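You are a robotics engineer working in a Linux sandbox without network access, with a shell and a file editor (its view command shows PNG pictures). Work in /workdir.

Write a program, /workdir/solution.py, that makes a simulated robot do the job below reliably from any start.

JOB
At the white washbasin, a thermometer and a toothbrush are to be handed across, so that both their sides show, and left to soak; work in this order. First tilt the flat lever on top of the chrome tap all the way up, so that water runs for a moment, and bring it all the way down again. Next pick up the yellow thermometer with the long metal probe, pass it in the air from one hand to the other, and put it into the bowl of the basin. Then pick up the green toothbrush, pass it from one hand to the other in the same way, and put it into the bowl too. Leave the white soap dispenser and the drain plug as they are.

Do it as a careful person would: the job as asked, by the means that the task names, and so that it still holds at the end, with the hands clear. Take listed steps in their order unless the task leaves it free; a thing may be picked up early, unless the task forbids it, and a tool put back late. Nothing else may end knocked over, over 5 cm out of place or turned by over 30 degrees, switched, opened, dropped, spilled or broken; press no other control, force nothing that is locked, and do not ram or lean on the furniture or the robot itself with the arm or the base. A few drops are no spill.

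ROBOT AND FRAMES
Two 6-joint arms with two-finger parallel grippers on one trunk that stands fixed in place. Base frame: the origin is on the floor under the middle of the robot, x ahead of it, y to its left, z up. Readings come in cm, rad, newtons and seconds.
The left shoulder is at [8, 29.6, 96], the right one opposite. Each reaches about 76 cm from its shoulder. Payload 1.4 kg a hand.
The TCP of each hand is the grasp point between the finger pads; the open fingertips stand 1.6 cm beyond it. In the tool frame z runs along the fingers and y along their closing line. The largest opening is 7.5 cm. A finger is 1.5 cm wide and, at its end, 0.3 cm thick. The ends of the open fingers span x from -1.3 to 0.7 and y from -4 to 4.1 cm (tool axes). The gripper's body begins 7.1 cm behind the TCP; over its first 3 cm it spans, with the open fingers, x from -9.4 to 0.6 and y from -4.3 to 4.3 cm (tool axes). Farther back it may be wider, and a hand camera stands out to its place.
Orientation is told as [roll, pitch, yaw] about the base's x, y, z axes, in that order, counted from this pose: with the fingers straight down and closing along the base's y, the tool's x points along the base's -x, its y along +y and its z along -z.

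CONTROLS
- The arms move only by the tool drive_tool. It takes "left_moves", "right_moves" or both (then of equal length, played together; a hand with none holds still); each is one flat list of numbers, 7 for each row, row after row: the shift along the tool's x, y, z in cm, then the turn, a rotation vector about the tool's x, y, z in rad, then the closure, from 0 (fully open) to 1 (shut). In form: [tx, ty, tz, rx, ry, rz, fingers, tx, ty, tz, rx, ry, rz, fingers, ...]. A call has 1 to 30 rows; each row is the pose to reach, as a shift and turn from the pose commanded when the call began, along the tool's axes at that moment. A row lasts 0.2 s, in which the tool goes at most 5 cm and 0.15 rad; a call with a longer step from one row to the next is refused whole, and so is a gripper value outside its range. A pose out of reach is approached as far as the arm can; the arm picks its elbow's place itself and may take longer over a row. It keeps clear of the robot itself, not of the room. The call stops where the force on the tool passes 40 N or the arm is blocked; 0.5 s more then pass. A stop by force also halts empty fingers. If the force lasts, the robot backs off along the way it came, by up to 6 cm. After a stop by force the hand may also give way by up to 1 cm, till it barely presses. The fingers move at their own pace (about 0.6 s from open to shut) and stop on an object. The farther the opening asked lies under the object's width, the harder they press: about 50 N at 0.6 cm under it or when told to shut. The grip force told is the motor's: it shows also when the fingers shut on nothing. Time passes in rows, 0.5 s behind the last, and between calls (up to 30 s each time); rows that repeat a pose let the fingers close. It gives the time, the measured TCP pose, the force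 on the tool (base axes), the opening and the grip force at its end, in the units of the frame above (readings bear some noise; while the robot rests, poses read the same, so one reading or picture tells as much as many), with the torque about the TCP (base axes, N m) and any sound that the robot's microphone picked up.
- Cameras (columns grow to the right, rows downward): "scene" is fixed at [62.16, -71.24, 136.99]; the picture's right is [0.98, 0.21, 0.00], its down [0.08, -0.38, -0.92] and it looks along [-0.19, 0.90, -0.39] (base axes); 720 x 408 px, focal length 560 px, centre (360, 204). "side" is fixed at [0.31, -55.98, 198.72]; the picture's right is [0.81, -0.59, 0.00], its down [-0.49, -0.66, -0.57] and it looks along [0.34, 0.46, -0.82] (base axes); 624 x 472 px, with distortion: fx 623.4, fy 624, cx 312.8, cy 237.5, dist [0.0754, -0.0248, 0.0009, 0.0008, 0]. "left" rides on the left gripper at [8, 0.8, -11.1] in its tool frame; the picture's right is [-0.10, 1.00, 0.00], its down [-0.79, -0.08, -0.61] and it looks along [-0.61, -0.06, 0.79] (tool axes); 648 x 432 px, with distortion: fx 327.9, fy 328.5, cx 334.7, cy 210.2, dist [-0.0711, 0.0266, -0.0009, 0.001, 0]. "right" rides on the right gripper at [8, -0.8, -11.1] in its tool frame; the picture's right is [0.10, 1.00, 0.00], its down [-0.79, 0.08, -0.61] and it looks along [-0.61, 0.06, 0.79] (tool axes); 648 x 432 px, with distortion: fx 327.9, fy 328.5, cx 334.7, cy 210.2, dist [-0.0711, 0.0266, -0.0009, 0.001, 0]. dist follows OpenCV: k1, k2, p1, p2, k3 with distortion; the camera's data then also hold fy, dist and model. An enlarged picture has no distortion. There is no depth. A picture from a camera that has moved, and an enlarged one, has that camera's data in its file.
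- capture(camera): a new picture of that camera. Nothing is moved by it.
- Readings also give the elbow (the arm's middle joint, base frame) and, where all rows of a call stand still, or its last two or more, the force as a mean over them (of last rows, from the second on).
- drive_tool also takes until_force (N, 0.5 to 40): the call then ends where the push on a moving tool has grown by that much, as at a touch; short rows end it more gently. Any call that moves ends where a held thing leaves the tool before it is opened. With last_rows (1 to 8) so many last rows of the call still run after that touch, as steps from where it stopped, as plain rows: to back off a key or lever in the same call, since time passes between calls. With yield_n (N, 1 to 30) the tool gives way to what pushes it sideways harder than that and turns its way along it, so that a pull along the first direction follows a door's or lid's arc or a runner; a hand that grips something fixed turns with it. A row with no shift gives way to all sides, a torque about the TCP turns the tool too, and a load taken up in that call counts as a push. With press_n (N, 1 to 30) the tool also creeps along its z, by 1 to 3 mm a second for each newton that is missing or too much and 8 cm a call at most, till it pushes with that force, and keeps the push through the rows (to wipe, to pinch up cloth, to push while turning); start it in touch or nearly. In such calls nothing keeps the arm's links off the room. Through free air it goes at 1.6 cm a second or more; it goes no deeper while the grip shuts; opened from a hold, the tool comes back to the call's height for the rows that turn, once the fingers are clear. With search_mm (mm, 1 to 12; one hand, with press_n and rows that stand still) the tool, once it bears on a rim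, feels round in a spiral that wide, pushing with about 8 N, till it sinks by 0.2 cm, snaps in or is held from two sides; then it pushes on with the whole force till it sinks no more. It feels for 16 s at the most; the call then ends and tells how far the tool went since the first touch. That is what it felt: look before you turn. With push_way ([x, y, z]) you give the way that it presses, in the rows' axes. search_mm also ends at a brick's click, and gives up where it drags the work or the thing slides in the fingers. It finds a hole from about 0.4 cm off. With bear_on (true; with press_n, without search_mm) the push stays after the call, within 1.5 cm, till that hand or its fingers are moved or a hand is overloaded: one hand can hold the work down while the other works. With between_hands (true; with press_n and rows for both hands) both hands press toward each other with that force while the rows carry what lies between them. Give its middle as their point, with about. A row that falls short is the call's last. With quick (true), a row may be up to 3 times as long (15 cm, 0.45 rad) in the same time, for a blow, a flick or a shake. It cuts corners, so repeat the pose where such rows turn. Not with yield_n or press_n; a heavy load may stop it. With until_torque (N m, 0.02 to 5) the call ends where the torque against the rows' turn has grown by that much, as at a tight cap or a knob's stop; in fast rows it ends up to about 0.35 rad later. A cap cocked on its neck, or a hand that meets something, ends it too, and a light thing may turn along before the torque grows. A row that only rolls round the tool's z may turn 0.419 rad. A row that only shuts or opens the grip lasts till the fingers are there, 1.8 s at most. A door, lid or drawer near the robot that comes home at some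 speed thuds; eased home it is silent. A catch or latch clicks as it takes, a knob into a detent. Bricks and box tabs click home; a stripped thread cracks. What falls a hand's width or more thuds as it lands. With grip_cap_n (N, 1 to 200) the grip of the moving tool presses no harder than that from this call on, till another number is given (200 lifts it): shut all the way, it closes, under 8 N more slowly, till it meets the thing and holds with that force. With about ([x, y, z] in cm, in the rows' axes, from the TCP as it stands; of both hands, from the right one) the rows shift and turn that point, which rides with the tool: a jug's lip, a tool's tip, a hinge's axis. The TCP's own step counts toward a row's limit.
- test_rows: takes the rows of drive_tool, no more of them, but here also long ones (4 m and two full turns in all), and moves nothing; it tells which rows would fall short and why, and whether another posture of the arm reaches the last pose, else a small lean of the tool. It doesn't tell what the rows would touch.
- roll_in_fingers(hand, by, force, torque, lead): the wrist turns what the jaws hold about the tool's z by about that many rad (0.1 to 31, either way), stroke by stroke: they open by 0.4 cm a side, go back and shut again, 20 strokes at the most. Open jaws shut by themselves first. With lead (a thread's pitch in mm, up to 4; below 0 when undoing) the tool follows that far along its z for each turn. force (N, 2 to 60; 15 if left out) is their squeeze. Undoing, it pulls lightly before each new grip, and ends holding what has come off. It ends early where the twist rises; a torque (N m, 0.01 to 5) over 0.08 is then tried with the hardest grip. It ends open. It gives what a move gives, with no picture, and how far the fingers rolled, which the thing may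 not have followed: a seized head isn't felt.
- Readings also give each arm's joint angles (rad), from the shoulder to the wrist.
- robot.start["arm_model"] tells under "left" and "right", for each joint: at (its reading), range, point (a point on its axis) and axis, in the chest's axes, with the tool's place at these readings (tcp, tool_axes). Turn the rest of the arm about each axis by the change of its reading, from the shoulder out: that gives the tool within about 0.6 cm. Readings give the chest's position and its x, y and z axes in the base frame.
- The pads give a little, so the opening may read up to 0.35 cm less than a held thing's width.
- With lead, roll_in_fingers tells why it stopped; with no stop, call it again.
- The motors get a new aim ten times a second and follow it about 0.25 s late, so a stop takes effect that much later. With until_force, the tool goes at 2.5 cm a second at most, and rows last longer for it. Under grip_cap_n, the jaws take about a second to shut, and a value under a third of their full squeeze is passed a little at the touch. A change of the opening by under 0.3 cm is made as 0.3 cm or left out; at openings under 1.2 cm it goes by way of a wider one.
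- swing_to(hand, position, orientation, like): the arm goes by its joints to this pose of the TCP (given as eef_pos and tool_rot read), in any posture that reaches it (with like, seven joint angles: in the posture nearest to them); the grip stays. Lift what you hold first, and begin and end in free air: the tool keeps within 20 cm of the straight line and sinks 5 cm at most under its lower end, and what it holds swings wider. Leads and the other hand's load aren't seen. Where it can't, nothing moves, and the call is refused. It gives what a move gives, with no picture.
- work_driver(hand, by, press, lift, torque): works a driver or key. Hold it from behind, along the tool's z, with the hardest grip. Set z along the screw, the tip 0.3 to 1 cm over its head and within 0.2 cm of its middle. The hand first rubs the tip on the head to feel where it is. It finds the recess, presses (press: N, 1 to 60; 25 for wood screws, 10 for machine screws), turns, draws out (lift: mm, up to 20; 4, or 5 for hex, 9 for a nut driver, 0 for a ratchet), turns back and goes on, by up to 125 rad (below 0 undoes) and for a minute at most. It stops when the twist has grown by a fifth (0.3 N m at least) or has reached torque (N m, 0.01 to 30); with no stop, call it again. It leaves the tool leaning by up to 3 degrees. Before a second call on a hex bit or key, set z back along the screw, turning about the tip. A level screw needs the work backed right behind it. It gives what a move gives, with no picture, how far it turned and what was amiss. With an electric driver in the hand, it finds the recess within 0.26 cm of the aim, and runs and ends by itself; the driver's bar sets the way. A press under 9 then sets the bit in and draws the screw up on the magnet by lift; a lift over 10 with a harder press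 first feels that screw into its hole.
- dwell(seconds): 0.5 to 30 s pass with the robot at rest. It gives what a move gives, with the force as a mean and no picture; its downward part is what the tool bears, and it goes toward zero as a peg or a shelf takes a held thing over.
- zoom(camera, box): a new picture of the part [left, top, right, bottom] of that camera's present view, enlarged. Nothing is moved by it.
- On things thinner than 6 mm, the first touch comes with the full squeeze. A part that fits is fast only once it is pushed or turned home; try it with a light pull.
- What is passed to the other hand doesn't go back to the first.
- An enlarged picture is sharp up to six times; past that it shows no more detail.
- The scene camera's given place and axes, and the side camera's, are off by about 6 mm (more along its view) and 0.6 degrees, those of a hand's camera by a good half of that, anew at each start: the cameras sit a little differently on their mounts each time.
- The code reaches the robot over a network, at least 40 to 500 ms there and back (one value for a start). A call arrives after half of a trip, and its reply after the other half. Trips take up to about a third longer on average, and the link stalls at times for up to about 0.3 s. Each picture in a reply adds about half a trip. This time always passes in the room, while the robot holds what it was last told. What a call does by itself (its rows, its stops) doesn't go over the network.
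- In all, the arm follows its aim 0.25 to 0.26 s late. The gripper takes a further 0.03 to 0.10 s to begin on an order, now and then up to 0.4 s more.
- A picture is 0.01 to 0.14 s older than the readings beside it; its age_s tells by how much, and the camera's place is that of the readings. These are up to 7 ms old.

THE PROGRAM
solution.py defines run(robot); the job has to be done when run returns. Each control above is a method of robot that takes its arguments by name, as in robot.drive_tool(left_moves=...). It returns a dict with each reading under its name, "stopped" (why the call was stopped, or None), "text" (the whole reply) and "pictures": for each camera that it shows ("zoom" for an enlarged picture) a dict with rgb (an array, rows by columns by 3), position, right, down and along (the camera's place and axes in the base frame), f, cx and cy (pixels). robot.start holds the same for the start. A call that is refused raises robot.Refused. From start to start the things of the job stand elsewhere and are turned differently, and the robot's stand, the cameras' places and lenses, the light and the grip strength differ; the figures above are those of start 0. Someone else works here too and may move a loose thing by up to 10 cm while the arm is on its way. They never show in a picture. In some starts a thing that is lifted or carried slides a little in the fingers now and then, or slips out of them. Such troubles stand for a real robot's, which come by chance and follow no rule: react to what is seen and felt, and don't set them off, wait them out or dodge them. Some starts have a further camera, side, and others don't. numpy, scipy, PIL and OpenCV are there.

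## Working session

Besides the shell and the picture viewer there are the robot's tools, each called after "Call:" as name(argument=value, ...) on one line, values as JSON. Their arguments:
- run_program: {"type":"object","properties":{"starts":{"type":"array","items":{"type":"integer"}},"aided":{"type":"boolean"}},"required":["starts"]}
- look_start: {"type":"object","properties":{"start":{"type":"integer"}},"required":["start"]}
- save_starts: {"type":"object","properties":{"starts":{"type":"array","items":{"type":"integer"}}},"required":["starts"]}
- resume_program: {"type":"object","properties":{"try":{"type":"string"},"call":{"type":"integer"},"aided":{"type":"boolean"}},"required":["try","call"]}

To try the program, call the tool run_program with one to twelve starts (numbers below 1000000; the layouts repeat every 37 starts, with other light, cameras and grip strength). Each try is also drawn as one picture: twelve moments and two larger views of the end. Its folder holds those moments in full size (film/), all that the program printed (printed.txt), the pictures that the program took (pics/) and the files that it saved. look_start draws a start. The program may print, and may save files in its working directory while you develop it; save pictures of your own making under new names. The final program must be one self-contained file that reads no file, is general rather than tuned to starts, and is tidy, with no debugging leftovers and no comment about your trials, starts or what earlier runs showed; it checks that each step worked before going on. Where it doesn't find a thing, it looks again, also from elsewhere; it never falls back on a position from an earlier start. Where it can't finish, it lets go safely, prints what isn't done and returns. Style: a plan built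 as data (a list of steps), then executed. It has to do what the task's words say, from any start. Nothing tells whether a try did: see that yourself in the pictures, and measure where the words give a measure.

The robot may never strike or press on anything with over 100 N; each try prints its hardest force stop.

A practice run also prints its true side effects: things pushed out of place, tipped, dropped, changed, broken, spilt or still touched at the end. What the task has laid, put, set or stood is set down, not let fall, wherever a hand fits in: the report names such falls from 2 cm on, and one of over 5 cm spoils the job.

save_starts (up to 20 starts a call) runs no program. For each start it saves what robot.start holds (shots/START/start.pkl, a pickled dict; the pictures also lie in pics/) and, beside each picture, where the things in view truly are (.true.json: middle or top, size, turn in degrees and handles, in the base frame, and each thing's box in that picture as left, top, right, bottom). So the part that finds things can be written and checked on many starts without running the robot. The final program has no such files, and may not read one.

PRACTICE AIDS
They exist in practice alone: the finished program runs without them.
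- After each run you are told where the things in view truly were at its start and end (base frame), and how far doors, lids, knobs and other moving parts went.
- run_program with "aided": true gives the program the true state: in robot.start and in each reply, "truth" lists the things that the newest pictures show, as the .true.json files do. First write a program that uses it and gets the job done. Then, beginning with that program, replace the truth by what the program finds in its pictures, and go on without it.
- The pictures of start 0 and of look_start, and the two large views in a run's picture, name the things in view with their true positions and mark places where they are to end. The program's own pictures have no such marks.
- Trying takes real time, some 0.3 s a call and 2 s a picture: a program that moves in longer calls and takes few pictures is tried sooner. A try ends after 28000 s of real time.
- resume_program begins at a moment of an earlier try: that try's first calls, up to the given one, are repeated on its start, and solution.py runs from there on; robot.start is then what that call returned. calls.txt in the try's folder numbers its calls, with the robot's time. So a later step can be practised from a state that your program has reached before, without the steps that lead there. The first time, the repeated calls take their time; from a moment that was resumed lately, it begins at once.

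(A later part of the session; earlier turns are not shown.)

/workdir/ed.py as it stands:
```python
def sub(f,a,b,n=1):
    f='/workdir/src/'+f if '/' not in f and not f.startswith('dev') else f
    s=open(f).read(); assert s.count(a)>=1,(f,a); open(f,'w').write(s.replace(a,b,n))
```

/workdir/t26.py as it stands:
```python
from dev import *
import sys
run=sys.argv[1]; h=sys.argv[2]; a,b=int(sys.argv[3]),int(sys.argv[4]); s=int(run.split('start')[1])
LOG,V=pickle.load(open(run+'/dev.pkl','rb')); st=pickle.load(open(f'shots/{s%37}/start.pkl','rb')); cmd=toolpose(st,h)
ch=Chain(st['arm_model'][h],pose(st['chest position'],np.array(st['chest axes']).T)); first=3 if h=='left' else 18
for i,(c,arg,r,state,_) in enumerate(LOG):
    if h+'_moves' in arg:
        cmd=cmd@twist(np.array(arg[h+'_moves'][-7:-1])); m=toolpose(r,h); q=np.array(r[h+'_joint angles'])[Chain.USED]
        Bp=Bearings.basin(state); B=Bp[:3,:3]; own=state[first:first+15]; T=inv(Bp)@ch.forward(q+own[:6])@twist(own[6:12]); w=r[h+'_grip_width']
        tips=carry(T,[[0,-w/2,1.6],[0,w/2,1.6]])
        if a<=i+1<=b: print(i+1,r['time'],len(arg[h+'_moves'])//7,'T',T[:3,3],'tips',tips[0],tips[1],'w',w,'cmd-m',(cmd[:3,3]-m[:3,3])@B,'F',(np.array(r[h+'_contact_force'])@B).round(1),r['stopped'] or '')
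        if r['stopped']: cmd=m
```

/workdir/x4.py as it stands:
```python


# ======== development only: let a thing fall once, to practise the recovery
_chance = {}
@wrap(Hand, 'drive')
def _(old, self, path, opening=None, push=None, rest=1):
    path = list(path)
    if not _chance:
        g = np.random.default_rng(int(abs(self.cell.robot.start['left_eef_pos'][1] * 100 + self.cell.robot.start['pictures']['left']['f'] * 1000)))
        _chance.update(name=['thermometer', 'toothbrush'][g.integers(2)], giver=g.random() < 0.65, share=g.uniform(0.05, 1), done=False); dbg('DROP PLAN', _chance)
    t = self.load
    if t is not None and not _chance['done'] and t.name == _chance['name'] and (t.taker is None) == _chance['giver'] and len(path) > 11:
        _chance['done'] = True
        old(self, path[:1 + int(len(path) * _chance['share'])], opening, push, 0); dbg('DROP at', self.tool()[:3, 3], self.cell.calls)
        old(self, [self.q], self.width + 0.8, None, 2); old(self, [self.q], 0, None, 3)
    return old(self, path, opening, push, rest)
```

Call:
run_program(starts=[0,1,4,5,6,7,8,12,56,64], aided=true)

```text
start 0: the program ran to its end; ended at 261 s after 101 calls; force stops 0; side effects: toothbrush was let fall 4 cm into its place; picture: runs/013_start0/film.png
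truly, at the start (base frame, cm): basin tap lever middle [68.9, -1.8, 100.6], turned to -0.0 degrees (shut 0.0, open 28.0); bath thermometer middle [59.5, 14.1, 86.3], turned 120.0 degrees; washbasin middle [58.8, -12.4, 79.8], turned 45.0 degrees; toothbrush middle [43.9, 8.5, 86.6], turned -138.0 degrees; toilet roll middle [42.4, 24.7, 67.7], turned 45.0 degrees; flush plate small button middle [35.3, 40.1, 103.8], slid to -0.0 (shut 0.0, open 0.3); washstand upper drawer middle [50.3, -20.8, 67.9], slid to 0.0 (shut 0.0, open 26.0); pop-up plug middle [59.0, -14.5, 77.7], slid to 0.0 (shut 0.0, open 1.4); bath thermometer button middle [63.4, 7.1, 87.3], slid to -0.0 (shut 0.0, open 0.3); flush plate large button middle [28.5, 47.0, 103.8], slid to -0.0 (shut 0.0, open 0.3); basin tap collar middle [70.1, -0.6, 98.9], turned to -0.0 degrees (shut -45.0, open 45.0)
truly, at the end (base frame, cm): basin tap lever middle [68.9, -1.8, 100.6], turned to 0.0 degrees (shut 0.0, open 28.0); bath thermometer middle [53.1, -18.4, 76.8], turned 133.0 degrees; washbasin middle [58.8, -12.4, 79.8], turned 45.0 degrees; toothbrush middle [54.3, -14.7, 76.4], turned 128.0 degrees; flush plate small button middle [35.3, 40.1, 103.8], slid to -0.0 (shut 0.0, open 0.3); toilet roll middle [42.4, 24.7, 67.7], turned 45.0 degrees; bath thermometer button middle [58.5, -24.4, 76.3], slid to -0.0 (shut 0.0, open 0.3); flush plate large button middle [28.5, 47.0, 103.8], slid to -0.0 (shut 0.0, open 0.3); pop-up plug middle [59.0, -14.5, 77.4], slid to 0.21 (shut 0.0, open 1.4); basin tap collar middle [70.1, -0.6, 98.9], turned to 0.2 degrees (shut -45.0, open 45.0); washstand upper drawer middle [50.3, -20.8, 67.9], slid to 0.0 (shut 0.0, open 26.0); white hand soap dispenser pump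 middle [85.3, -12.5, 102.7], slid to -0.0 (shut 0.0, open 1.4); hand soap dispenser middle [84.5, -12.1, 92.9], turned 45.0 degrees
truly, parts that move: basin tap lever turns from 0 (shut) to 28 (open) degrees: -0 at the start, -0 to 28 on the way, 0 at the end; flush plate small button slides from 0 (shut) to 3 (open) mm: -0 at the start, -0 to -0 on the way, -0 at the end; washstand upper drawer slides from 0 (shut) to 260 (open) mm: 0 at the start, 0 to 0 on the way, 0 at the end; pop-up plug slides from 0 (shut) to 14 (open) mm: 0 at the start, 0 to 2.1 on the way, 2.1 at the end; bath thermometer button slides from 0 (shut) to 3 (open) mm: -0 at the start, -0 to -0 on the way, -0 at the end; flush plate large button slides from 0 (shut) to 3 (open) mm: -0 at the start, -0 to -0 on the way, -0 at the end; basin tap collar turns from -45 (shut) to 45 (open) degrees: -0 at the start, -0 to 0.2 on the way, 0.2 at the end; white hand soap dispenser pump slides from 0 (shut) to 14 (open) mm: -0 at the start, -0 to -0 on the way, -0 at the end

start 1: the program ran to its end; ended at 312 s after 129 calls; force stops 0; side effects: none; picture: runs/013_start1/film.png
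truly, at the start (base frame, cm): basin tap lever middle [65.4, 1.8, 100.6], turned to -0.0 degrees (shut 0.0, open 28.0); bath thermometer middle [58.4, 13.8, 86.3], turned 129.0 degrees; washbasin middle [55.2, -8.9, 79.8], turned 45.0 degrees; toothbrush middle [53.2, 9.7, 86.6], turned 135.0 degrees; toilet roll middle [38.9, 28.3, 67.7], turned 45.0 degrees; washstand upper drawer middle [46.8, -17.2, 67.9], slid to 0.0 (shut 0.0, open 26.0); flush plate small button middle [31.8, 43.7, 103.8], slid to -0.0 (shut 0.0, open 0.3); pop-up plug middle [55.5, -11.0, 77.7], slid to 0.0 (shut 0.0, open 1.4); bath thermometer button middle [63.5, 7.6, 87.3], slid to -0.0 (shut 0.0, open 0.3); flush plate large button middle [24.9, 50.5, 103.8], slid to -0.0 (shut 0.0, open 0.3); basin tap collar middle [66.6, 3.0, 98.9], turned to -0.0 degrees (shut -45.0, open 45.0)
truly, at the end (base frame, cm): basin tap lever middle [65.4, 1.8, 100.6], turned to -0.0 degrees (shut 0.0, open 28.0); bath thermometer middle [48.3, -15.6, 76.8], turned 140.0 degrees; washbasin middle [55.2, -8.9, 79.8], turned 45.0 degrees; toothbrush middle [54.7, -16.0, 76.5], turned 150.0 degrees; flush plate small button middle [31.8, 43.7, 103.8], slid to -0.0 (shut 0.0, open 0.3); toilet roll middle [38.9, 28.3, 67.7], turned 45.0 degrees; flush plate large button middle [24.9, 50.5, 103.8], slid to -0.0 (shut 0.0, open 0.3); bath thermometer button middle [54.4, -20.8, 76.3], slid to -0.0 (shut 0.0, open 0.3); pop-up plug middle [55.5, -11.0, 77.7], slid to 0.0 (shut 0.0, open 1.4); basin tap collar middle [66.6, 3.0, 98.9], turned to 0.1 degrees (shut -45.0, open 45.0); washstand upper drawer middle [46.8, -17.2, 67.9], slid to 0.0 (shut 0.0, open 26.0); white hand soap dispenser pump middle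 [86.3, -13.7, 102.7], slid to -0.0 (shut 0.0, open 1.4)
truly, parts that move: basin tap lever turns from 0 (shut) to 28 (open) degrees: -0 at the start, -0 to 28 on the way, -0 at the end; washstand upper drawer slides from 0 (shut) to 260 (open) mm: 0 at the start, 0 to 0 on the way, 0 at the end; flush plate small button slides from 0 (shut) to 3 (open) mm: -0 at the start, -0 to -0 on the way, -0 at the end; pop-up plug slides from 0 (shut) to 14 (open) mm: 0 at the start, 0 to 0 on the way, 0 at the end; bath thermometer button slides from 0 (shut) to 3 (open) mm: -0 at the start, -0 to -0 on the way, -0 at the end; flush plate large button slides from 0 (shut) to 3 (open) mm: -0 at the start, -0 to -0 on the way, -0 at the end; basin tap collar turns from -45 (shut) to 45 (open) degrees: -0 at the start, -0 to 0.1 on the way, 0.1 at the end; white hand soap dispenser pump slides from 0 (shut) to 14 (open) mm: -0 at the start, -0 to -0 on the way, -0 at the end

start 4: the program ran to its end; ended at 243 s after 96 calls; force stops 0; side effects: bath thermometer was let fall 5 cm into its place; picture: runs/013_start4/film.png
truly, at the start (base frame, cm): basin tap lever middle [65.4, 1.8, 100.6], turned to -0.0 degrees (shut 0.0, open 28.0); bath thermometer middle [55.9, 14.8, 86.3], turned 135.0 degrees; washbasin middle [55.2, -8.9, 79.8], turned 45.0 degrees; toothbrush middle [52.5, 10.4, 86.6], turned 135.0 degrees; toilet roll middle [38.9, 28.3, 67.7], turned 45.0 degrees; washstand upper drawer middle [46.8, -17.2, 67.9], slid to 0.0 (shut 0.0, open 26.0); bath thermometer button middle [61.6, 9.1, 87.3], slid to -0.0 (shut 0.0, open 0.3); pop-up plug middle [55.5, -11.0, 77.7], slid to 0.0 (shut 0.0, open 1.4); flush plate small button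 middle [31.8, 43.7, 103.8], slid to -0.0 (shut 0.0, open 0.3); flush plate large button middle [24.9, 50.5, 103.8], slid to -0.0 (shut 0.0, open 0.3); basin tap collar middle [66.6, 3.0, 98.9], turned to -0.0 degrees (shut -45.0, open 45.0)
truly, at the end (base frame, cm): basin tap lever middle [65.4, 1.8, 100.6], turned to 0.0 degrees (shut 0.0, open 28.0); bath thermometer middle [56.6, -4.7, 77.3], turned 120.0 degrees; washbasin middle [55.2, -8.9, 79.8], turned 45.0 degrees; toothbrush middle [49.2, -14.0, 76.6], turned 133.0 degrees; flush plate small button middle [31.8, 43.7, 103.8], slid to -0.0 (shut 0.0, open 0.3); toilet roll middle [38.9, 28.3, 67.7], turned 45.0 degrees; flush plate large button middle [24.9, 50.5, 103.8], slid to -0.0 (shut 0.0, open 0.3); pop-up plug middle [55.5, -11.0, 77.4], slid to 0.27 (shut 0.0, open 1.4); basin tap collar middle [66.6, 3.0, 98.9], turned to 0.0 degrees (shut -45.0, open 45.0); bath thermometer button middle [59.8, -12.1, 77.0], slid to -0.0 (shut 0.0, open 0.3); washstand upper drawer middle [46.8, -17.2, 67.9], slid to 0.0 (shut 0.0, open 26.0); white hand soap dispenser pump middle [85.6, -13.0, 102.7], slid to -0.0 (shut 0.0, open 1.4)
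truly, parts that move: basin tap lever turns from 0 (shut) to 28 (open) degrees: -0 at the start, -0 to 28 on the way, 0 at the end; washstand upper drawer slides from 0 (shut) to 260 (open) mm: 0 at the start, 0 to 0 on the way, 0 at the end; bath thermometer button slides from 0 (shut) to 3 (open) mm: -0 at the start, -0 to -0 on the way, -0 at the end; pop-up plug slides from 0 (shut) to 14 (open) mm: 0 at the start, 0 to 2.7 on the way, 2.7 at the end; flush plate small button slides from 0 (shut) to 3 (open) mm: -0 at the start, -0 to -0 on the way, -0 at the end; flush plate large button slides from 0 (shut) to 3 (open) mm: -0 at the start, -0 to -0 on the way, -0 at the end; basin tap collar turns from -45 (shut) to 45 (open) degrees: -0 at the start, -0 to -0 on the way, 0 at the end; white hand soap dispenser pump slides from 0 (shut) to 14 (open) mm: -0 at the start, -0 to -0 on the way, -0 at the end

start 5: the program ran to its end; ended at 305 s after 126 calls; force stops 0; side effects: none; picture: runs/013_start5/film.png
truly, at the start (base frame, cm): basin tap lever middle [65.4, 1.8, 100.6], turned to -0.0 degrees (shut 0.0, open 28.0); bath thermometer middle [60.1, 11.2, 86.3], turned -37.0 degrees; washbasin middle [55.2, -8.9, 79.8], turned 45.0 degrees; toothbrush middle [53.9, 9.0, 86.6], turned 135.0 degrees; bath thermometer button middle [53.7, 16.1, 87.3], slid to -0.0 (shut 0.0, open 0.3); toilet roll middle [38.9, 28.3, 67.7], turned 45.0 degrees; washstand upper drawer middle [46.8, -17.2, 67.9], slid to 0.0 (shut 0.0, open 26.0); flush plate small button middle [31.8, 43.7, 103.8], slid to -0.0 (shut 0.0, open 0.3); pop-up plug middle [55.5, -11.0, 77.7], slid to 0.0 (shut 0.0, open 1.4); flush plate large button middle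 [24.9, 50.5, 103.8], slid to -0.0 (shut 0.0, open 0.3); basin tap collar middle [66.6, 3.0, 98.9], turned to -0.0 degrees (shut -45.0, open 45.0)
truly, at the end (base frame, cm): basin tap lever middle [65.4, 1.8, 100.6], turned to 0.0 degrees (shut 0.0, open 28.0); bath thermometer middle [48.8, -15.1, 76.8], turned -44.0 degrees; washbasin middle [55.2, -8.9, 79.8], turned 45.0 degrees; toothbrush middle [49.4, -5.8, 76.8], turned -74.0 degrees; flush plate small button middle [31.8, 43.7, 103.8], slid to -0.0 (shut 0.0, open 0.3); toilet roll middle [38.9, 28.3, 67.7], turned 45.0 degrees; flush plate large button middle [24.9, 50.5, 103.8], slid to -0.0 (shut 0.0, open 0.3); pop-up plug middle [55.5, -11.0, 77.5], slid to 0.13 (shut 0.0, open 1.4); basin tap collar middle [66.6, 3.0, 98.9], turned to 0.0 degrees (shut -45.0, open 45.0); washstand upper drawer middle [46.8, -17.2, 67.9], slid to 0.0 (shut 0.0, open 26.0); white hand soap dispenser pump middle [87.1, -14.8, 102.7], slid to -0.0 (shut 0.0, open 1.4)
truly, parts that move: basin tap lever turns from 0 (shut) to 28 (open) degrees: -0 at the start, -0 to 28 on the way, 0 at the end; bath thermometer button slides from 0 (shut) to 3 (open) mm: -0 at the start, -0 to -0 on the way, -0 at the end; washstand upper drawer slides from 0 (shut) to 260 (open) mm: 0 at the start, 0 to 0 on the way, 0 at the end; flush plate small button slides from 0 (shut) to 3 (open) mm: -0 at the start, -0 to -0 on the way, -0 at the end; pop-up plug slides from 0 (shut) to 14 (open) mm: 0 at the start, 0 to 1.3 on the way, 1.3 at the end; flush plate large button slides from 0 (shut) to 3 (open) mm: -0 at the start, -0 to -0 on the way, -0 at the end; basin tap collar turns from -45 (shut) to 45 (open) degrees: -0 at the start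, -0 to -0 on the way, 0 at the end; white hand soap dispenser pump slides from 0 (shut) to 14 (open) mm: -0 at the start, -0 to -0 on the way, -0 at the end

start 6: the program ran to its end; ended at 325 s after 126 calls; force stops 0; side effects: none; picture: runs/013_start6/film.png
truly, at the start (base frame, cm): basin tap lever middle [65.4, 1.8, 100.6], turned to -0.0 degrees (shut 0.0, open 28.0); bath thermometer middle [61.5, 12.1, 86.3], turned -43.0 degrees; washbasin middle [55.2, -8.9, 79.8], turned 45.0 degrees; toothbrush middle [52.3, 10.6, 86.6], turned 135.0 degrees; bath thermometer button middle [55.6, 17.6, 87.2], slid to -0.0 (shut 0.0, open 0.3); toilet roll middle [38.9, 28.3, 67.7], turned 45.0 degrees; washstand upper drawer middle [46.8, -17.2, 67.9], slid to 0.0 (shut 0.0, open 26.0); pop-up plug middle [55.5, -11.0, 77.7], slid to 0.0 (shut 0.0, open 1.4); flush plate small button middle [31.8, 43.7, 103.8], slid to -0.0 (shut 0.0, open 0.3); flush plate large button middle [24.9, 50.5, 103.8], slid to -0.0 (shut 0.0, open 0.3); basin tap collar middle [66.6, 3.0, 98.9], turned to -0.0 degrees (shut -45.0, open 45.0)
truly, at the end (base frame, cm): basin tap lever middle [65.4, 1.8, 100.6], turned to 0.0 degrees (shut 0.0, open 28.0); bath thermometer middle [48.8, -11.6, 76.7], turned 119.0 degrees; washbasin middle [55.2, -8.9, 79.8], turned 45.0 degrees; toothbrush middle [45.8, -12.4, 76.7], turned 124.0 degrees; flush plate small button middle [31.8, 43.7, 103.8], slid to -0.0 (shut 0.0, open 0.3); toilet roll middle [38.9, 28.3, 67.7], turned 45.0 degrees; bath thermometer button middle [52.7, -18.7, 76.2], slid to -0.0 (shut 0.0, open 0.3); flush plate large button middle [24.9, 50.5, 103.8], slid to -0.0 (shut 0.0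, open 0.3); pop-up plug middle [55.5, -11.0, 77.7], slid to 0.0 (shut 0.0, open 1.4); basin tap collar middle [66.6, 3.0, 98.9], turned to 0.1 degrees (shut -45.0, open 45.0); washstand upper drawer middle [46.8, -17.2, 67.9], slid to 0.0 (shut 0.0, open 26.0); white hand soap dispenser pump middle [85.4, -12.6, 102.7], slid to -0.0 (shut 0.0, open 1.4); hand soap dispenser middle [84.6, -12.2, 92.9], turned 45.0 degrees
truly, parts that move: basin tap lever turns from 0 (shut) to 28 (open) degrees: -0 at the start, -0 to 28 on the way, 0 at the end; bath thermometer button slides from 0 (shut) to 3 (open) mm: -0 at the start, -0 to -0 on the way, -0 at the end; washstand upper drawer slides from 0 (shut) to 260 (open) mm: 0 at the start, 0 to 0 on the way, 0 at the end; pop-up plug slides from 0 (shut) to 14 (open) mm: 0 at the start, 0 to 0 on the way, 0 at the end; flush plate small button slides from 0 (shut) to 3 (open) mm: -0 at the start, -0 to -0 on the way, -0 at the end; flush plate large button slides from 0 (shut) to 3 (open) mm: -0 at the start, -0 to -0 on the way, -0 at the end; basin tap collar turns from -45 (shut) to 45 (open) degrees: -0 at the start, -0 to 0.1 on the way, 0.1 at the end; white hand soap dispenser pump slides from 0 (shut) to 14 (open) mm: -0 at the start, -0 to -0 on the way, -0 at the end

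start 7: the program ran to its end; ended at 365 s after 156 calls; force stops 0; side effects: none; picture: runs/013_start7/film.png
truly, at the start (base frame, cm): basin tap lever middle [65.4, 1.8, 100.6], turned to -0.0 degrees (shut 0.0, open 28.0); bath thermometer middle [53.6, 14.4, 86.4], turned -46.0 degrees; washbasin middle [55.2, -8.9, 79.8], turned 45.0 degrees; toothbrush middle [52.6, 10.3, 86.6], turned 135.0 degrees; bath thermometer button middle [48.1, 20.2, 87.3], slid to -0.0 (shut 0.0, open 0.3); toilet roll middle [38.9, 28.3, 67.7], turned 45.0 degrees; washstand upper drawer middle [46.8, -17.2, 67.9], slid to 0.0 (shut 0.0, open 26.0); pop-up plug middle [55.5, -11.0, 77.7], slid to 0.0 (shut 0.0, open 1.4); flush plate small button middle [31.8, 43.7, 103.8], slid to -0.0 (shut 0.0, open 0.3); flush plate large button middle [24.9, 50.5, 103.8], slid to -0.0 (shut 0.0, open 0.3); basin tap collar middle [66.6, 3.0, 98.9], turned to -0.0 degrees (shut -45.0, open 45.0)
truly, at the end (base frame, cm): basin tap lever middle [65.4, 1.8, 100.6], turned to 0.0 degrees (shut 0.0, open 28.0); bath thermometer middle [51.1, -16.6, 76.8], turned -44.0 degrees; washbasin middle [55.2, -8.9, 79.8], turned 45.0 degrees; toothbrush middle [47.4, -16.2, 76.9], turned 133.0 degrees; flush plate small button middle [31.8, 43.7, 103.8], slid to -0.0 (shut 0.0, open 0.3); toilet roll middle [38.9, 28.3, 67.7], turned 45.0 degrees; bath thermometer button middle [45.2, -11.0, 76.2], slid to -0.0 (shut 0.0, open 0.3); flush plate large button middle [24.9, 50.5, 103.8], slid to -0.0 (shut 0.0, open 0.3); pop-up plug middle [55.5, -11.0, 77.7], slid to 0.0 (shut 0.0, open 1.4); basin tap collar middle [66.6, 3.0, 98.9], turned to 0.1 degrees (shut -45.0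, open 45.0); washstand upper drawer middle [46.8, -17.2, 67.9], slid to 0.0 (shut 0.0, open 26.0); white hand soap dispenser pump middle [85.7, -13.1, 102.7], slid to -0.0 (shut 0.0, open 1.4); hand soap dispenser middle [84.9, -12.6, 92.9], turned 45.0 degrees
truly, parts that move: basin tap lever turns from 0 (shut) to 28 (open) degrees: -0 at the start, -0 to 28 on the way, 0 at the end; bath thermometer button slides from 0 (shut) to 3 (open) mm: -0 at the start, -0 to 0.8 on the way, -0 at the end; washstand upper drawer slides from 0 (shut) to 260 (open) mm: 0 at the start, 0 to 0 on the way, 0 at the end; pop-up plug slides from 0 (shut) to 14 (open) mm: 0 at the start, 0 to 0 on the way, 0 at the end; flush plate small button slides from 0 (shut) to 3 (open) mm: -0 at the start, -0 to -0 on the way, -0 at the end; flush plate large button slides from 0 (shut) to 3 (open) mm: -0 at the start, -0 to -0 on the way, -0 at the end; basin tap collar turns from -45 (shut) to 45 (open) degrees: -0 at the start, -0 to 0.1 on the way, 0.1 at the end; white hand soap dispenser pump slides from 0 (shut) to 14 (open) mm: -0 at the start, -0 to -0 on the way, -0 at the end

start 8: the program ran to its end; ended at 328 s after 125 calls; force stops 0; side effects: thermometer was dropped, not set down; bath thermometer was let fall 7 cm into its place; picture: runs/013_start8/film.png
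truly, at the start (base frame, cm): basin tap lever middle [68.9, -1.8, 100.6], turned to -0.0 degrees (shut 0.0, open 28.0); bath thermometer middle [58.5, 12.2, 86.3], turned 135.0 degrees; washbasin middle [58.8, -12.4, 79.8], turned 45.0 degrees; toothbrush middle [55.1, 7.8, 86.6], turned 135.0 degrees; toilet roll middle [42.4, 24.7, 67.7], turned 45.0 degrees; flush plate small button middle [35.3, 40.1, 103.8], slid to -0.0 (shut 0.0, open 0.3); washstand upper drawer middle [50.3, -20.8, 67.9], slid to 0.0 (shut 0.0, open 26.0); pop-up plug middle [59.0, -14.5, 77.7], slid to 0.0 (shut 0.0, open 1.4); bath thermometer button middle [64.2, 6.5, 87.3], slid to -0.0 (shut 0.0, open 0.3); flush plate large button middle [28.5, 47.0, 103.8], slid to -0.0 (shut 0.0, open 0.3); basin tap collar middle [70.1, -0.6, 98.9], turned to -0.0 degrees (shut -45.0, open 45.0)
truly, at the end (base frame, cm): basin tap lever middle [68.9, -1.8, 100.6], turned to 0.0 degrees (shut 0.0, open 28.0); bath thermometer middle [52.4, -18.0, 76.6], turned 133.0 degrees; washbasin middle [58.8, -12.4, 79.8], turned 45.0 degrees; toothbrush middle [49.1, -7.3, 77.4], turned -153.0 degrees; flush plate small button middle [35.3, 40.1, 103.8], slid to -0.0 (shut 0.0, open 0.3); toilet roll middle [42.4, 24.7, 67.7], turned 45.0 degrees; bath thermometer button middle [57.9, -23.8, 77.7], slid to -0.0 (shut 0.0, open 0.3); flush plate large button middle [28.5, 47.0, 103.8], slid to -0.0 (shut 0.0, open 0.3); pop-up plug middle [59.0, -14.5, 77.0], slid to 0.61 (shut 0.0, open 1.4); basin tap collar middle [70.1, -0.6, 98.9], turned to 0.0 degrees (shut -45.0, open 45.0); washstand upper drawer middle [50.3, -20.8, 67.9], slid to 0.0 (shut 0.0, open 26.0); white hand soap dispenser pump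 middle [88.2, -15.4, 102.7], slid to -0.0 (shut 0.0, open 1.4); hand soap dispenser middle [87.4, -15.0, 92.9], turned 45.0 degrees
truly, parts that move: basin tap lever turns from 0 (shut) to 28 (open) degrees: -0 at the start, -0 to 28 on the way, 0 at the end; flush plate small button slides from 0 (shut) to 3 (open) mm: -0 at the start, -0 to -0 on the way, -0 at the end; washstand upper drawer slides from 0 (shut) to 260 (open) mm: 0 at the start, 0 to 0 on the way, 0 at the end; pop-up plug slides from 0 (shut) to 14 (open) mm: 0 at the start, 0 to 6.1 on the way, 6.1 at the end; bath thermometer button slides from 0 (shut) to 3 (open) mm: -0 at the start, -0 to 0.6 on the way, -0 at the end; flush plate large button slides from 0 (shut) to 3 (open) mm: -0 at the start, -0 to -0 on the way, -0 at the end; basin tap collar turns from -45 (shut) to 45 (open) degrees: -0 at the start, -0 to -0 on the way, 0 at the end; white hand soap dispenser pump slides from 0 (shut) to 14 (open) mm: -0 at the start, -0 to -0 on the way, -0 at the end

start 12: the program ran to its end; ended at 264 s after 98 calls; force stops 0; side effects: toothbrush green was dropped, not set down; toothbrush was let fall 7 cm into its place; picture: runs/013_start12/film.png
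truly, at the start (base frame, cm): basin tap lever middle [68.9, -1.8, 100.6], turned to -0.0 degrees (shut 0.0, open 28.0); bath thermometer middle [64.8, 7.5, 86.3], turned -22.0 degrees; washbasin middle [58.8, -12.4, 79.8], turned 45.0 degrees; toothbrush middle [56.7, 6.3, 86.6], turned 135.0 degrees; toilet roll middle [42.4, 24.7, 67.7], turned 45.0 degrees; bath thermometer button middle [57.4, 10.5, 87.3], slid to -0.0 (shut 0.0, open 0.3); flush plate small button middle [35.3, 40.1, 103.8], slid to -0.0 (shut 0.0, open 0.3); washstand upper drawer middle [50.3, -20.8, 67.9], slid to 0.0 (shut 0.0, open 26.0); pop-up plug middle [59.0, -14.5, 77.7], slid to 0.0 (shut 0.0, open 1.4); flush plate large button middle [28.5, 47.0, 103.8], slid to -0.0 (shut 0.0, open 0.3); basin tap collar middle [70.1, -0.6, 98.9], turned to -0.0 degrees (shut -45.0, open 45.0)
truly, at the end (base frame, cm): basin tap lever middle [68.9, -1.8, 100.6], turned to 0.0 degrees (shut 0.0, open 28.0); bath thermometer middle [54.1, -19.7, 76.8], turned -45.0 degrees; washbasin middle [58.8, -12.4, 79.8], turned 45.0 degrees; toothbrush middle [59.5, -11.6, 76.7], turned 130.0 degrees; flush plate small button middle [35.3, 40.1, 103.8], slid to -0.0 (shut 0.0, open 0.3); toilet roll middle [42.4, 24.7, 67.7], turned 45.0 degrees; bath thermometer button middle [48.3, -14.0, 76.2], slid to -0.0 (shut 0.0, open 0.3); pop-up plug middle [59.0, -14.5, 77.7], slid to 0.0 (shut 0.0, open 1.4); flush plate large button middle [28.5, 47.0, 103.8], slid to -0.0 (shut 0.0, open 0.3); basin tap collar middle [70.1, -0.6, 98.9], turned to -0.0 degrees (shut -45.0, open 45.0); washstand upper drawer middle [50.3, -20.8, 67.9], slid to 0.0 (shut 0.0, open 26.0); white hand soap dispenser pump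 middle [89.8, -17.1, 102.7], slid to -0.0 (shut 0.0, open 1.4)
truly, parts that move: basin tap lever turns from 0 (shut) to 28 (open) degrees: -0 at the start, -0 to 28 on the way, 0 at the end; bath thermometer button slides from 0 (shut) to 3 (open) mm: -0 at the start, -0 to -0 on the way, -0 at the end; flush plate small button slides from 0 (shut) to 3 (open) mm: -0 at the start, -0 to -0 on the way, -0 at the end; washstand upper drawer slides from 0 (shut) to 260 (open) mm: 0 at the start, 0 to 0 on the way, 0 at the end; pop-up plug slides from 0 (shut) to 14 (open) mm: 0 at the start, 0 to 0 on the way, 0 at the end; flush plate large button slides from 0 (shut) to 3 (open) mm: -0 at the start, -0 to -0 on the way, -0 at the end; basin tap collar turns from -45 (shut) to 45 (open) degrees: -0 at the start, -0.1 to -0 on the way, -0 at the end; white hand soap dispenser pump slides from 0 (shut) to 14 (open) mm: -0 at the start, -0 to -0 on the way, -0 at the end

start 56: the program ran to its end; ended at 332 s after 119 calls; force stops 0; side effects: none; picture: runs/013_start56/film.png
truly, at the start (base frame, cm): basin tap lever middle [68.9, -1.8, 100.6], turned to -0.0 degrees (shut 0.0, open 28.0); bath thermometer middle [63.9, 9.7, 86.3], turned -46.0 degrees; washbasin middle [58.8, -12.4, 79.8], turned 45.0 degrees; toothbrush middle [58.6, 7.2, 86.6], turned 136.0 degrees; bath thermometer button middle [58.3, 15.4, 87.2], slid to -0.0 (shut 0.0, open 0.3); toilet roll middle [42.4, 24.7, 67.7], turned 45.0 degrees; flush plate small button middle [35.3, 40.1, 103.8], slid to -0.0 (shut 0.0, open 0.3); washstand upper drawer middle [50.3, -20.8, 67.9], slid to 0.0 (shut 0.0, open 26.0); pop-up plug middle [59.0, -14.5, 77.7],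 slid to 0.0 (shut 0.0, open 1.4); flush plate large button middle [28.5, 47.0, 103.8], slid to -0.0 (shut 0.0, open 0.3); basin tap collar middle [70.1, -0.6, 98.9], turned to -0.0 degrees (shut -45.0, open 45.0)
truly, at the end (base frame, cm): basin tap lever middle [68.9, -1.8, 100.6], turned to 0.0 degrees (shut 0.0, open 28.0); bath thermometer middle [52.5, -18.4, 76.8], turned -47.0 degrees; washbasin middle [58.8, -12.4, 79.8], turned 45.0 degrees; toothbrush middle [50.3, -19.3, 76.9], turned 134.0 degrees; flush plate small button middle [35.3, 40.1, 103.8], slid to -0.0 (shut 0.0, open 0.3); toilet roll middle [42.4, 24.7, 67.7], turned 45.0 degrees; bath thermometer button middle [46.9, -12.6, 76.3], slid to -0.0 (shut 0.0, open 0.3); flush plate large button middle [28.5, 47.0, 103.8], slid to -0.0 (shut 0.0, open 0.3); pop-up plug middle [59.0, -14.5, 77.6], slid to 0.0 (shut 0.0, open 1.4); basin tap collar middle [70.1, -0.6, 98.9], turned to 0.1 degrees (shut -45.0, open 45.0); washstand upper drawer middle [50.3, -20.8, 67.9], slid to 0.0 (shut 0.0, open 26.0); white hand soap dispenser pump middle [88.1, -15.3, 102.7], slid to -0.0 (shut 0.0, open 1.4); hand soap dispenser middle [87.3, -14.9, 92.9], turned 45.0 degrees
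truly, parts that move: basin tap lever turns from 0 (shut) to 28 (open) degrees: -0 at the start, -0 to 28 on the way, 0 at the end; bath thermometer button slides from 0 (shut) to 3 (open) mm: -0 at the start, -0 to -0 on the way, -0 at the end; flush plate small button slides from 0 (shut) to 3 (open) mm: -0 at the start, -0 to -0 on the way, -0 at the end; washstand upper drawer slides from 0 (shut) to 260 (open) mm: 0 at the start, 0 to 0 on the way, 0 at the end; pop-up plug slides from 0 (shut) to 14 (open) mm: 0 at the start, 0 to 0 on the way, 0 at the end; flush plate large button slides from 0 (shut) to 3 (open) mm: -0 at the start, -0 to -0 on the way, -0 at the end; basin tap collar turns from -45 (shut) to 45 (open) degrees: -0 at the start, -0 to 0.1 on the way, 0.1 at the end; white hand soap dispenser pump slides from 0 (shut) to 14 (open) mm: -0 at the start, -0 to -0 on the way, -0 at the end

start 64: the program ran to its end; ended at 263 s after 96 calls; force stops 0; side effects: thermometer was dropped, not set down; bath thermometer was let fall 13 cm into its place; picture: runs/013_start64/film.png
truly, at the start (base frame, cm): basin tap lever middle [68.9, -1.8, 100.6], turned to -0.0 degrees (shut 0.0, open 28.0); bath thermometer middle [59.6, 13.7, 86.3], turned -49.0 degrees; washbasin middle [58.8, -12.4, 79.8], turned 45.0 degrees; toothbrush middle [58.7, 5.3, 86.6], turned 143.0 degrees; bath thermometer button middle [54.4, 19.8, 87.2], slid to -0.0 (shut 0.0, open 0.3); toilet roll middle [42.4, 24.7, 67.7], turned 45.0 degrees; flush plate small button middle [35.3, 40.1, 103.8], slid to -0.0 (shut 0.0, open 0.3); washstand upper drawer middle [50.3, -20.8, 67.9], slid to 0.0 (shut 0.0, open 26.0); pop-up plug middle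 [59.0, -14.5, 77.7], slid to 0.0 (shut 0.0, open 1.4); flush plate large button middle [28.5, 47.0, 103.8], slid to -0.0 (shut 0.0, open 0.3); basin tap collar middle [70.1, -0.6, 98.9], turned to -0.0 degrees (shut -45.0, open 45.0)
truly, at the end (base frame, cm): basin tap lever middle [68.9, -1.8, 100.6], turned to 0.0 degrees (shut 0.0, open 28.0); bath thermometer middle [58.8, -21.0, 77.0], turned -48.0 degrees; washbasin middle [58.8, -12.4, 79.8], turned 45.0 degrees; toothbrush middle [58.9, 5.0, 86.6], turned 138.0 degrees; flush plate small button middle [35.3, 40.1, 103.8], slid to -0.0 (shut 0.0, open 0.3); toilet roll middle [42.4, 24.7, 67.7], turned 45.0 degrees; bath thermometer button middle [52.7, -15.7, 77.1], slid to -0.0 (shut 0.0, open 0.3); flush plate large button middle [28.5, 47.0, 103.8], slid to -0.0 (shut 0.0, open 0.3); pop-up plug middle [59.0, -14.5, 77.7], slid to 0.0 (shut 0.0, open 1.4); basin tap collar middle [70.1, -0.6, 98.9], turned to -0.0 degrees (shut -45.0, open 45.0); washstand upper drawer middle [50.3, -20.8, 67.9], slid to 0.0 (shut 0.0, open 26.0); white hand soap dispenser pump middle [90.7, -18.3, 102.7], slid to -0.0 (shut 0.0, open 1.4)
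truly, parts that move: basin tap lever turns from 0 (shut) to 28 (open) degrees: -0 at the start, -0 to 28 on the way, 0 at the end; bath thermometer button slides from 0 (shut) to 3 (open) mm: -0 at the start, -0 to -0 on the way, -0 at the end; flush plate small button slides from 0 (shut) to 3 (open) mm: -0 at the start, -0 to -0 on the way, -0 at the end; washstand upper drawer slides from 0 (shut) to 260 (open) mm: 0 at the start, 0 to 0 on the way, 0 at the end; pop-up plug slides from 0 (shut) to 14 (open) mm: 0 at the start, 0 to 0 on the way, 0 at the end; flush plate large button slides from 0 (shut) to 3 (open) mm: -0 at the start, -0 to -0 on the way, -0 at the end; basin tap collar turns from -45 (shut) to 45 (open) degrees: -0 at the start, -0 to -0 on the way, -0 at the end; white hand soap dispenser pump slides from 0 (shut) to 14 (open) mm: -0 at the start, -0 to -0 on the way, -0 at the end
Not done: handing the thermometer across into the bowl, handing the toothbrush across into the bowl, taking the hands away (no hand can get at the thermometer).
```

```bash
cd /workdir; for s in 0 4 8 12 64; do echo "== $s"; grep -A28 "DROP at" runs/013_start$s/dbg.txt | grep -v "look\|grip" | cut -c1-170; done
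```

```text
== 0
DROP at [-19.85  -2.86  82.41] 90
  RAISED Setback('the toothbrush slipped out of the fingers') 
STEP make_safe call 92 t 239.3
STEP pick_up toothbrush call 94 t 246.8
    spot thermometer [-24.6  -5.8  76.9] 88 v7.6 err [ 0.23 -0.13 -0.12] yaw 0 tilt 174
    spot toothbrush [-21.5  -2.   76.3] 87 v1.4 err [-0.21 -0.42  0.13] yaw 4 tilt 91
  plan_pick 1.6s None
STEP pass_across toothbrush call 100 t 254.8
STEP lay_in_bowl toothbrush call 100 t 254.8
STEP stand_back call 100 t 254.8
END 101 260.5
== 4
DROP at [-13.7   -6.71  85.31] 52
  RAISED Setback('the thermometer slipped out of the fingers') 
STEP make_safe call 54 t 129.6
STEP pick_up thermometer call 56 t 136.5
    spot thermometer [-13.5  -3.5  77.3] 84 v0.3 err [-0.49 -0.11  0.79] yaw 9 tilt 97
    spot toothbrush [-4.2 12.5 86.3] 89 v8.5 err [ 0.63  0.06 -0.34] yaw -1 tilt 0
  plan_pick 2.2s None
STEP pass_across thermometer call 58 t 138.0
STEP lay_in_bowl thermometer call 58 t 138.0
STEP pick_up toothbrush call 58 t 138.0
  plan_pick 1.5s ('[ 3.4 -0.   1.1] x[ 0.84  0.   -0.54] z[-0.54  0.   -0.84]', np.float64(3.2))
    spot thermometer [-14.5  -3.7  77.4] 73 v1.0 err [-0.54 -0.44 -0.51] yaw -2 tilt 97
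    spot toothbrush [-4.7 11.9 86.3] 89 v10.2 err [ 0.08 -0.49 -0.32] yaw -1 tilt 0
    spot thermometer [-15.   -5.1  76.7] 73 v1.1 err [-1.02 -1.92 -1.54] yaw -2 tilt 97
    spot toothbrush [-4.7 11.9 86.3] 89 v11.7 err [ 0.02 -0.53 -0.33] yaw -1 tilt 0
  close_in left True
  take_up left True
    fit hand 0.86 [ 0.26 -0.03  0.1 ] [ 3. -1.  0.] err [ 0.08 -0.4  -0.18] yaw -0 tilt 3
STEP pass_across toothbrush call 69 t 165.1
  plan_pass 0.4s [-22.3   4.7  95. ] x[-0.98  0.2  -0.  ] z[-0.2  -0.98  0.  ]
    fit hand 0.88 [0.39 0.02 0.18] [ 5. -1. -0.] err [-0.07  0.04  0.06] yaw -1 tilt 92
== 8
DROP at [-17.4    4.18  88.98] 36
   ! 37 None ['heard: thud']
  RAISED Setback('the thermometer slipped out of the fingers') 
STEP make_safe call 38 t 89.8
STEP pick_up thermometer call 40 t 96.2
    spot thermometer [-16.4   7.7  77.3] 150 v0.2 err [ 0.16  0.05 -0.05] yaw -1 tilt 162
    spot toothbrush [-4.3 13.7 86.3] 89 v9.2 err [ 0.48 -0.01 -0.39] yaw -1 tilt 0
  plan_pick 5.6s ('[ 2.5 -0.2  0.4] x[ 0.85  0.03 -0.52] z[-0.5   0.33 -0.8 ]', np.float64(4.8))
    spot thermometer [-16.8   7.9  77.4] 151 v0.8 err [-0.36  0.16  0.2 ] yaw 0 tilt 162
    spot toothbrush [-2.7 13.7 86.3] 80 v0.2 err [ 2.45 -0.11 -0.29] yaw -10 tilt 0
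    spot thermometer [-16.7   7.8  77.4] 151 v1.6 err [-0.22  0.06  0.13] yaw 0 tilt 162
    spot toothbrush [-2.3 12.9 86.5] 72 v0.2 err [ 3.23 -1.03 -0.06] yaw -18 tilt 0
  close_in left True
  take_up left True
    fit hand 1.00 [ 0.89  0.12 -0.08] [-1.  1.  3.] err [-1.2   0.19 -0.03] yaw 4 tilt 175
STEP pass_across thermometer call 51 t 120.5
  plan_pass 0.2s [-22.5   3.7  94.7] x[-0.96  0.28 -0.05] z[-0.28 -0.96  0.03]
    fit hand 0.99 [-0.13  0.07 -0.03] [-2. -0. -1.] err [-0.57 -0.34  0.52] yaw 3 tilt 92
    fit offer 1.00 [ 0.16 -0.3  -0.09] [ 2.  1. -4.] err [-0.83 -0.27 -0.12] yaw 3 tilt 92
    fit offer 0.95 [ 0.22 -0.32  0.12] [ 2. -3. -4.] err [-0.5   0.14 -0.21] yaw -1 tilt 92
== 12
DROP at [-14.43  -3.96  88.97] 87
  RAISED Setback('the toothbrush slipped out of the fingers') 
STEP make_safe call 89 t 241.2
STEP pick_up toothbrush call 91 t 248.6
    spot thermometer [-24.6   2.9  76.8] -90 v3.4 err [ 0.22  0.01 -0.19] yaw 0 tilt 175
    spot toothbrush [-15.2  -3.4  76.2] 88 v1.3 err [ 0.14 -0.34 -0.35] yaw 3 tilt 3
  plan_pick 2.3s None
STEP pass_across toothbrush call 97 t 257.1
STEP lay_in_bowl toothbrush call 97 t 257.1
STEP stand_back call 97 t 257.1
END 98 263.8
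== 64
```

```bash
cd /workdir && sed -n 28,75p runs/013_start64/dbg.txt | cut -c1-190;  python3 t26.py runs/013_start64 left 28 40
```

```text
  look 25 left 023 30 at [-5.01 22.   96.25] step [ 0.05 -0.08  0.08] [0.2 0.2 0.2]
    spot thermometer [ 3.  22.3 86.4] -94 v3.4 err [-0.   -0.31  0.05] yaw 0 tilt 2
    spot toothbrush [-3.4  8.6 86.3] 97 v4.6 err [ 0.1  -0.9  -0.31] yaw -1 tilt 0
STEP pick_up thermometer call 25 t 50.0
  plan_pick 1.9s ('[ 1.6 -0.4  1.6] x[-0.93 -0.04 -0.36] z[ 0.33  0.33 -0.89]', np.float64(3.8))
  look 27 left 023 32 at [ 0.68 23.08 93.26] step [ 0.11 -0.15 -0.07] [ 0.  -0.2  0.3]
    spot thermometer [ 3.  22.6 86.4] -94 v4.6 err [-0.01  0.02  0.09] yaw -0 tilt 2
  look 31 left 023 31 at [ 1.72 22.32 90.43] step [-0.08  0.06 -0.04] [ 0.1  0.1 -0.1]
    spot thermometer [ 3.  22.7 86.4] -94 v5.8 err [-0.07  0.05  0.08] yaw -0 tilt 2
  close_in left True
  grip 34 left 1.9 -> 2.64 52.7 at [ 2.54 21.01 87.72] moved [ 0.04  0.02 -0.01] F [-2.1  3.6  4.2]
  take_up left True
  look 36 left 023 32 at [ 0.54 21.15 90.4 ] step [0.02 0.05 0.16] [-0.1 -0.   0. ]
    fit hand 1.00 [-0.11  0.06 -0.13] [-12.   2.  -3.] err [-0.12 -0.12  0.19] yaw 0 tilt 2
STEP pass_across thermometer call 36 t 68.3
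  plan_pass 0.5s [-18.8   5.3  95. ] x[-0.78  0.62  0.05] z[-0.62 -0.78 -0.02]
  look 39 left 07 12 at [-19.11   5.37  94.65] step [0.31 0.04 0.23] [ 0.2  0.3 -0.1]
    fit hand 1.00 [ 0.03 -0.07 -0.1 ] [-0. -0. -0.] err [-0.03  0.07  0.07] yaw 0 tilt 100
  look 41 right 01267 44 at [-29.7    7.    94.77] step [0.49 0.05 0.11] [ 0.3  0.7 -0. ]
    fit offer 0.98 [-0.51 -0.08 -0.27] [7. 1. 1.] err [-0.72  0.31  0.2 ] yaw -1 tilt 100
  plan_pass 0.7s [-18.7   5.3  94.9] x[-0.78  0.62  0.05] z[-0.62 -0.78 -0.02]
  look 44 left 07 17 at [-18.64   5.35  94.57] step [-0.05  0.   -0.01] [-0.  -0.1 -0. ]
    fit hand 0.99 [ 0.01  0.01 -0.01] [ 0. -0.  0.] err [-0.13  0.03  0.11] yaw 0 tilt 100
  look 46 right 01267 46 at [-29.28   6.36  94.55] step [-0.12 -0.03 -0.05] [ 0.1 -0.6  0.3]
    fit offer 0.99 [-0.48 -0.19 -0.28] [4. 2. 1.] err [-0.71  0.25  0.33] yaw -2 tilt 100
  plan_pass 0.6s [-18.7   5.3  94.9] x[-0.78  0.62  0.05] z[-0.62 -0.78 -0.02]
  look 49 left 07 16 at [-18.66   5.4   94.67] step [-0.05 -0.02 -0.  ] [-0.  -0.1  0. ]
    fit hand 1.00 [ 0.02 -0.01 -0.02] [ 0.  0. -0.] err [-0.1  -0.03  0.1 ] yaw 1 tilt 100
  look 51 right 01267 49 at [-29.1    6.7   94.69] step [ 0.08 -0.01  0.13] [-0.  -0.2  0.2]
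    fit offer 1.00 [-0.46 -0.21 -0.31] [6. 2. 1.] err [-0.71  0.17  0.3 ] yaw -1 tilt 100
  plan_pass 0.7s [-18.7   5.4  94.9] x[-0.78  0.62  0.05] z[-0.62 -0.78 -0.02]
  look 54 left 07 17 at [-18.68   5.44  94.35] step [-0.05  0.06 -0.06] [-0.1 -0.1 -0. ]
    fit hand 0.91 [-0.47 -0.   -0.  ] [ 2. -4. -0.] err [-0.09  0.55  0.11] yaw 5 tilt 100
  look 56 right 01267 46 at [-29.38   6.44  94.47] step [-0.09  0.1  -0.03] [-0.1 -0.3 -0.1]
    fit offer 0.97 [-0.17 -0.14 -0.28] [3. 6. 2.] err [-0.76  0.36  0.23] yaw -0 tilt 100
  RAISED Setback("the thermometer couldn't be passed across") 
STEP make_safe call 57 t 118.9
  grip 59 right 7.5 -> 7.5 0.0 at [-33.03   0.09 106.03] moved [-0.02 -0.03 -0.03] F [ 1.9 -2.5  0.9]
  look 60 left 07 18 at [-18.66   5.47  94.27] step [-0.02  0.01 -0.01] [-0. -0. -0.]
    fit hand 0.92 [ 0.   -0.02  0.  ] [ 1.  0. -0.] err [-0.    0.64  0.07] yaw 5 tilt 100
  plan_lay 14.9s None
  look 61 left 07 18 at [-18.67   5.45  94.28] step [-0.   -0.02  0.02] [ 0. -0. -0.]
    fit hand 0.99 [ 0.47  0.02 -0.03] [-1.  4.  1.] err [-0.12  0.01  0.03] yaw 1 tilt 100
  plan_lay 12.8s None
  look 62 left 07 17 at [-18.68   5.44  94.3 ] step [ 0.   -0.01  0.01] [ 0. -0. -0.]
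    fit hand 0.99 [-0. -0.  0.] [-2.  0.  0.] err [-0.07 -0.07  0.05] yaw 1 tilt 99
  plan_lay 19.0s None
  look 63 left 07 18 at [-18.68   5.43  94.32] step [-0.01 -0.02  0.01] [0. 0. 0.]
28 58.3 3 T [ 1.79 22.15 90.83] tips [ 0.45 21.42 88.88] [ 4.08 21.74 89.96] w 3.8 cmd-m [ 0.05  0.02 -0.74] F [-0.8  0.7  1.7] 
29 59.3 2 T [ 1.66 22.12 90.5 ] tips [ 0.32 21.41 88.54] [ 3.95 21.7  89.63] w 3.8 cmd-m [-0.02  0.03 -0.59] F [-1.   1.4  0.9] 
30 60.2 2 T [ 1.68 22.39 90.37] tips [ 0.34 21.68 88.41] [ 3.97 21.99 89.49] w 3.8 cmd-m [ 0.08 -0.03  0.25] F [ 0.8 -2.3  0.4] 
32 63.3 7 T [ 2.53 21.03 87.91] tips [ 1.18 20.31 85.95] [ 4.81 20.62 87.03] w 3.8 cmd-m [ 0.31 -0.34 -0.08] F [-4.8 10.  -0.7] 
33 64.8 5 T [ 2.5  21.   87.76] tips [ 1.15 20.27 85.81] [ 4.78 20.58 86.87] w 3.8 cmd-m [-0.19  0.61 -1.47] F [-1.3  2.   2.4] 
34 66.2 4 T [ 2.55 21.01 87.75] tips [ 1.74 20.34 85.96] [ 4.27 20.55 86.69] w 2.64 cmd-m [-0.29  0.55 -1.63] F [-2.1  3.6  4.2] 
35 68.3 7 T [ 0.45 21.2  90.57] tips [-0.34 20.56 88.78] [ 2.13 20.74 89.48] w 2.58 cmd-m [ 0.07 -0.25  1.43] F [ 1.3 -1.  -2.4] 
37 82.3 30 T [-21.91   4.91  91.2 ] tips [-23.15   3.46  91.96] [-22.21   3.69  89.57] w 2.58 cmd-m [ 0.14  0.05 -0.41] F [-0.6  1.6  1. ] 
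38 84.9 10 T [-18.69   5.36  94.72] tips [-19.65   4.03  95.95] [-19.71   4.17  93.4 ] w 2.55 cmd-m [ 0.31 -0.06 -0.02] F [-1.5  5.7  2.1] 
```

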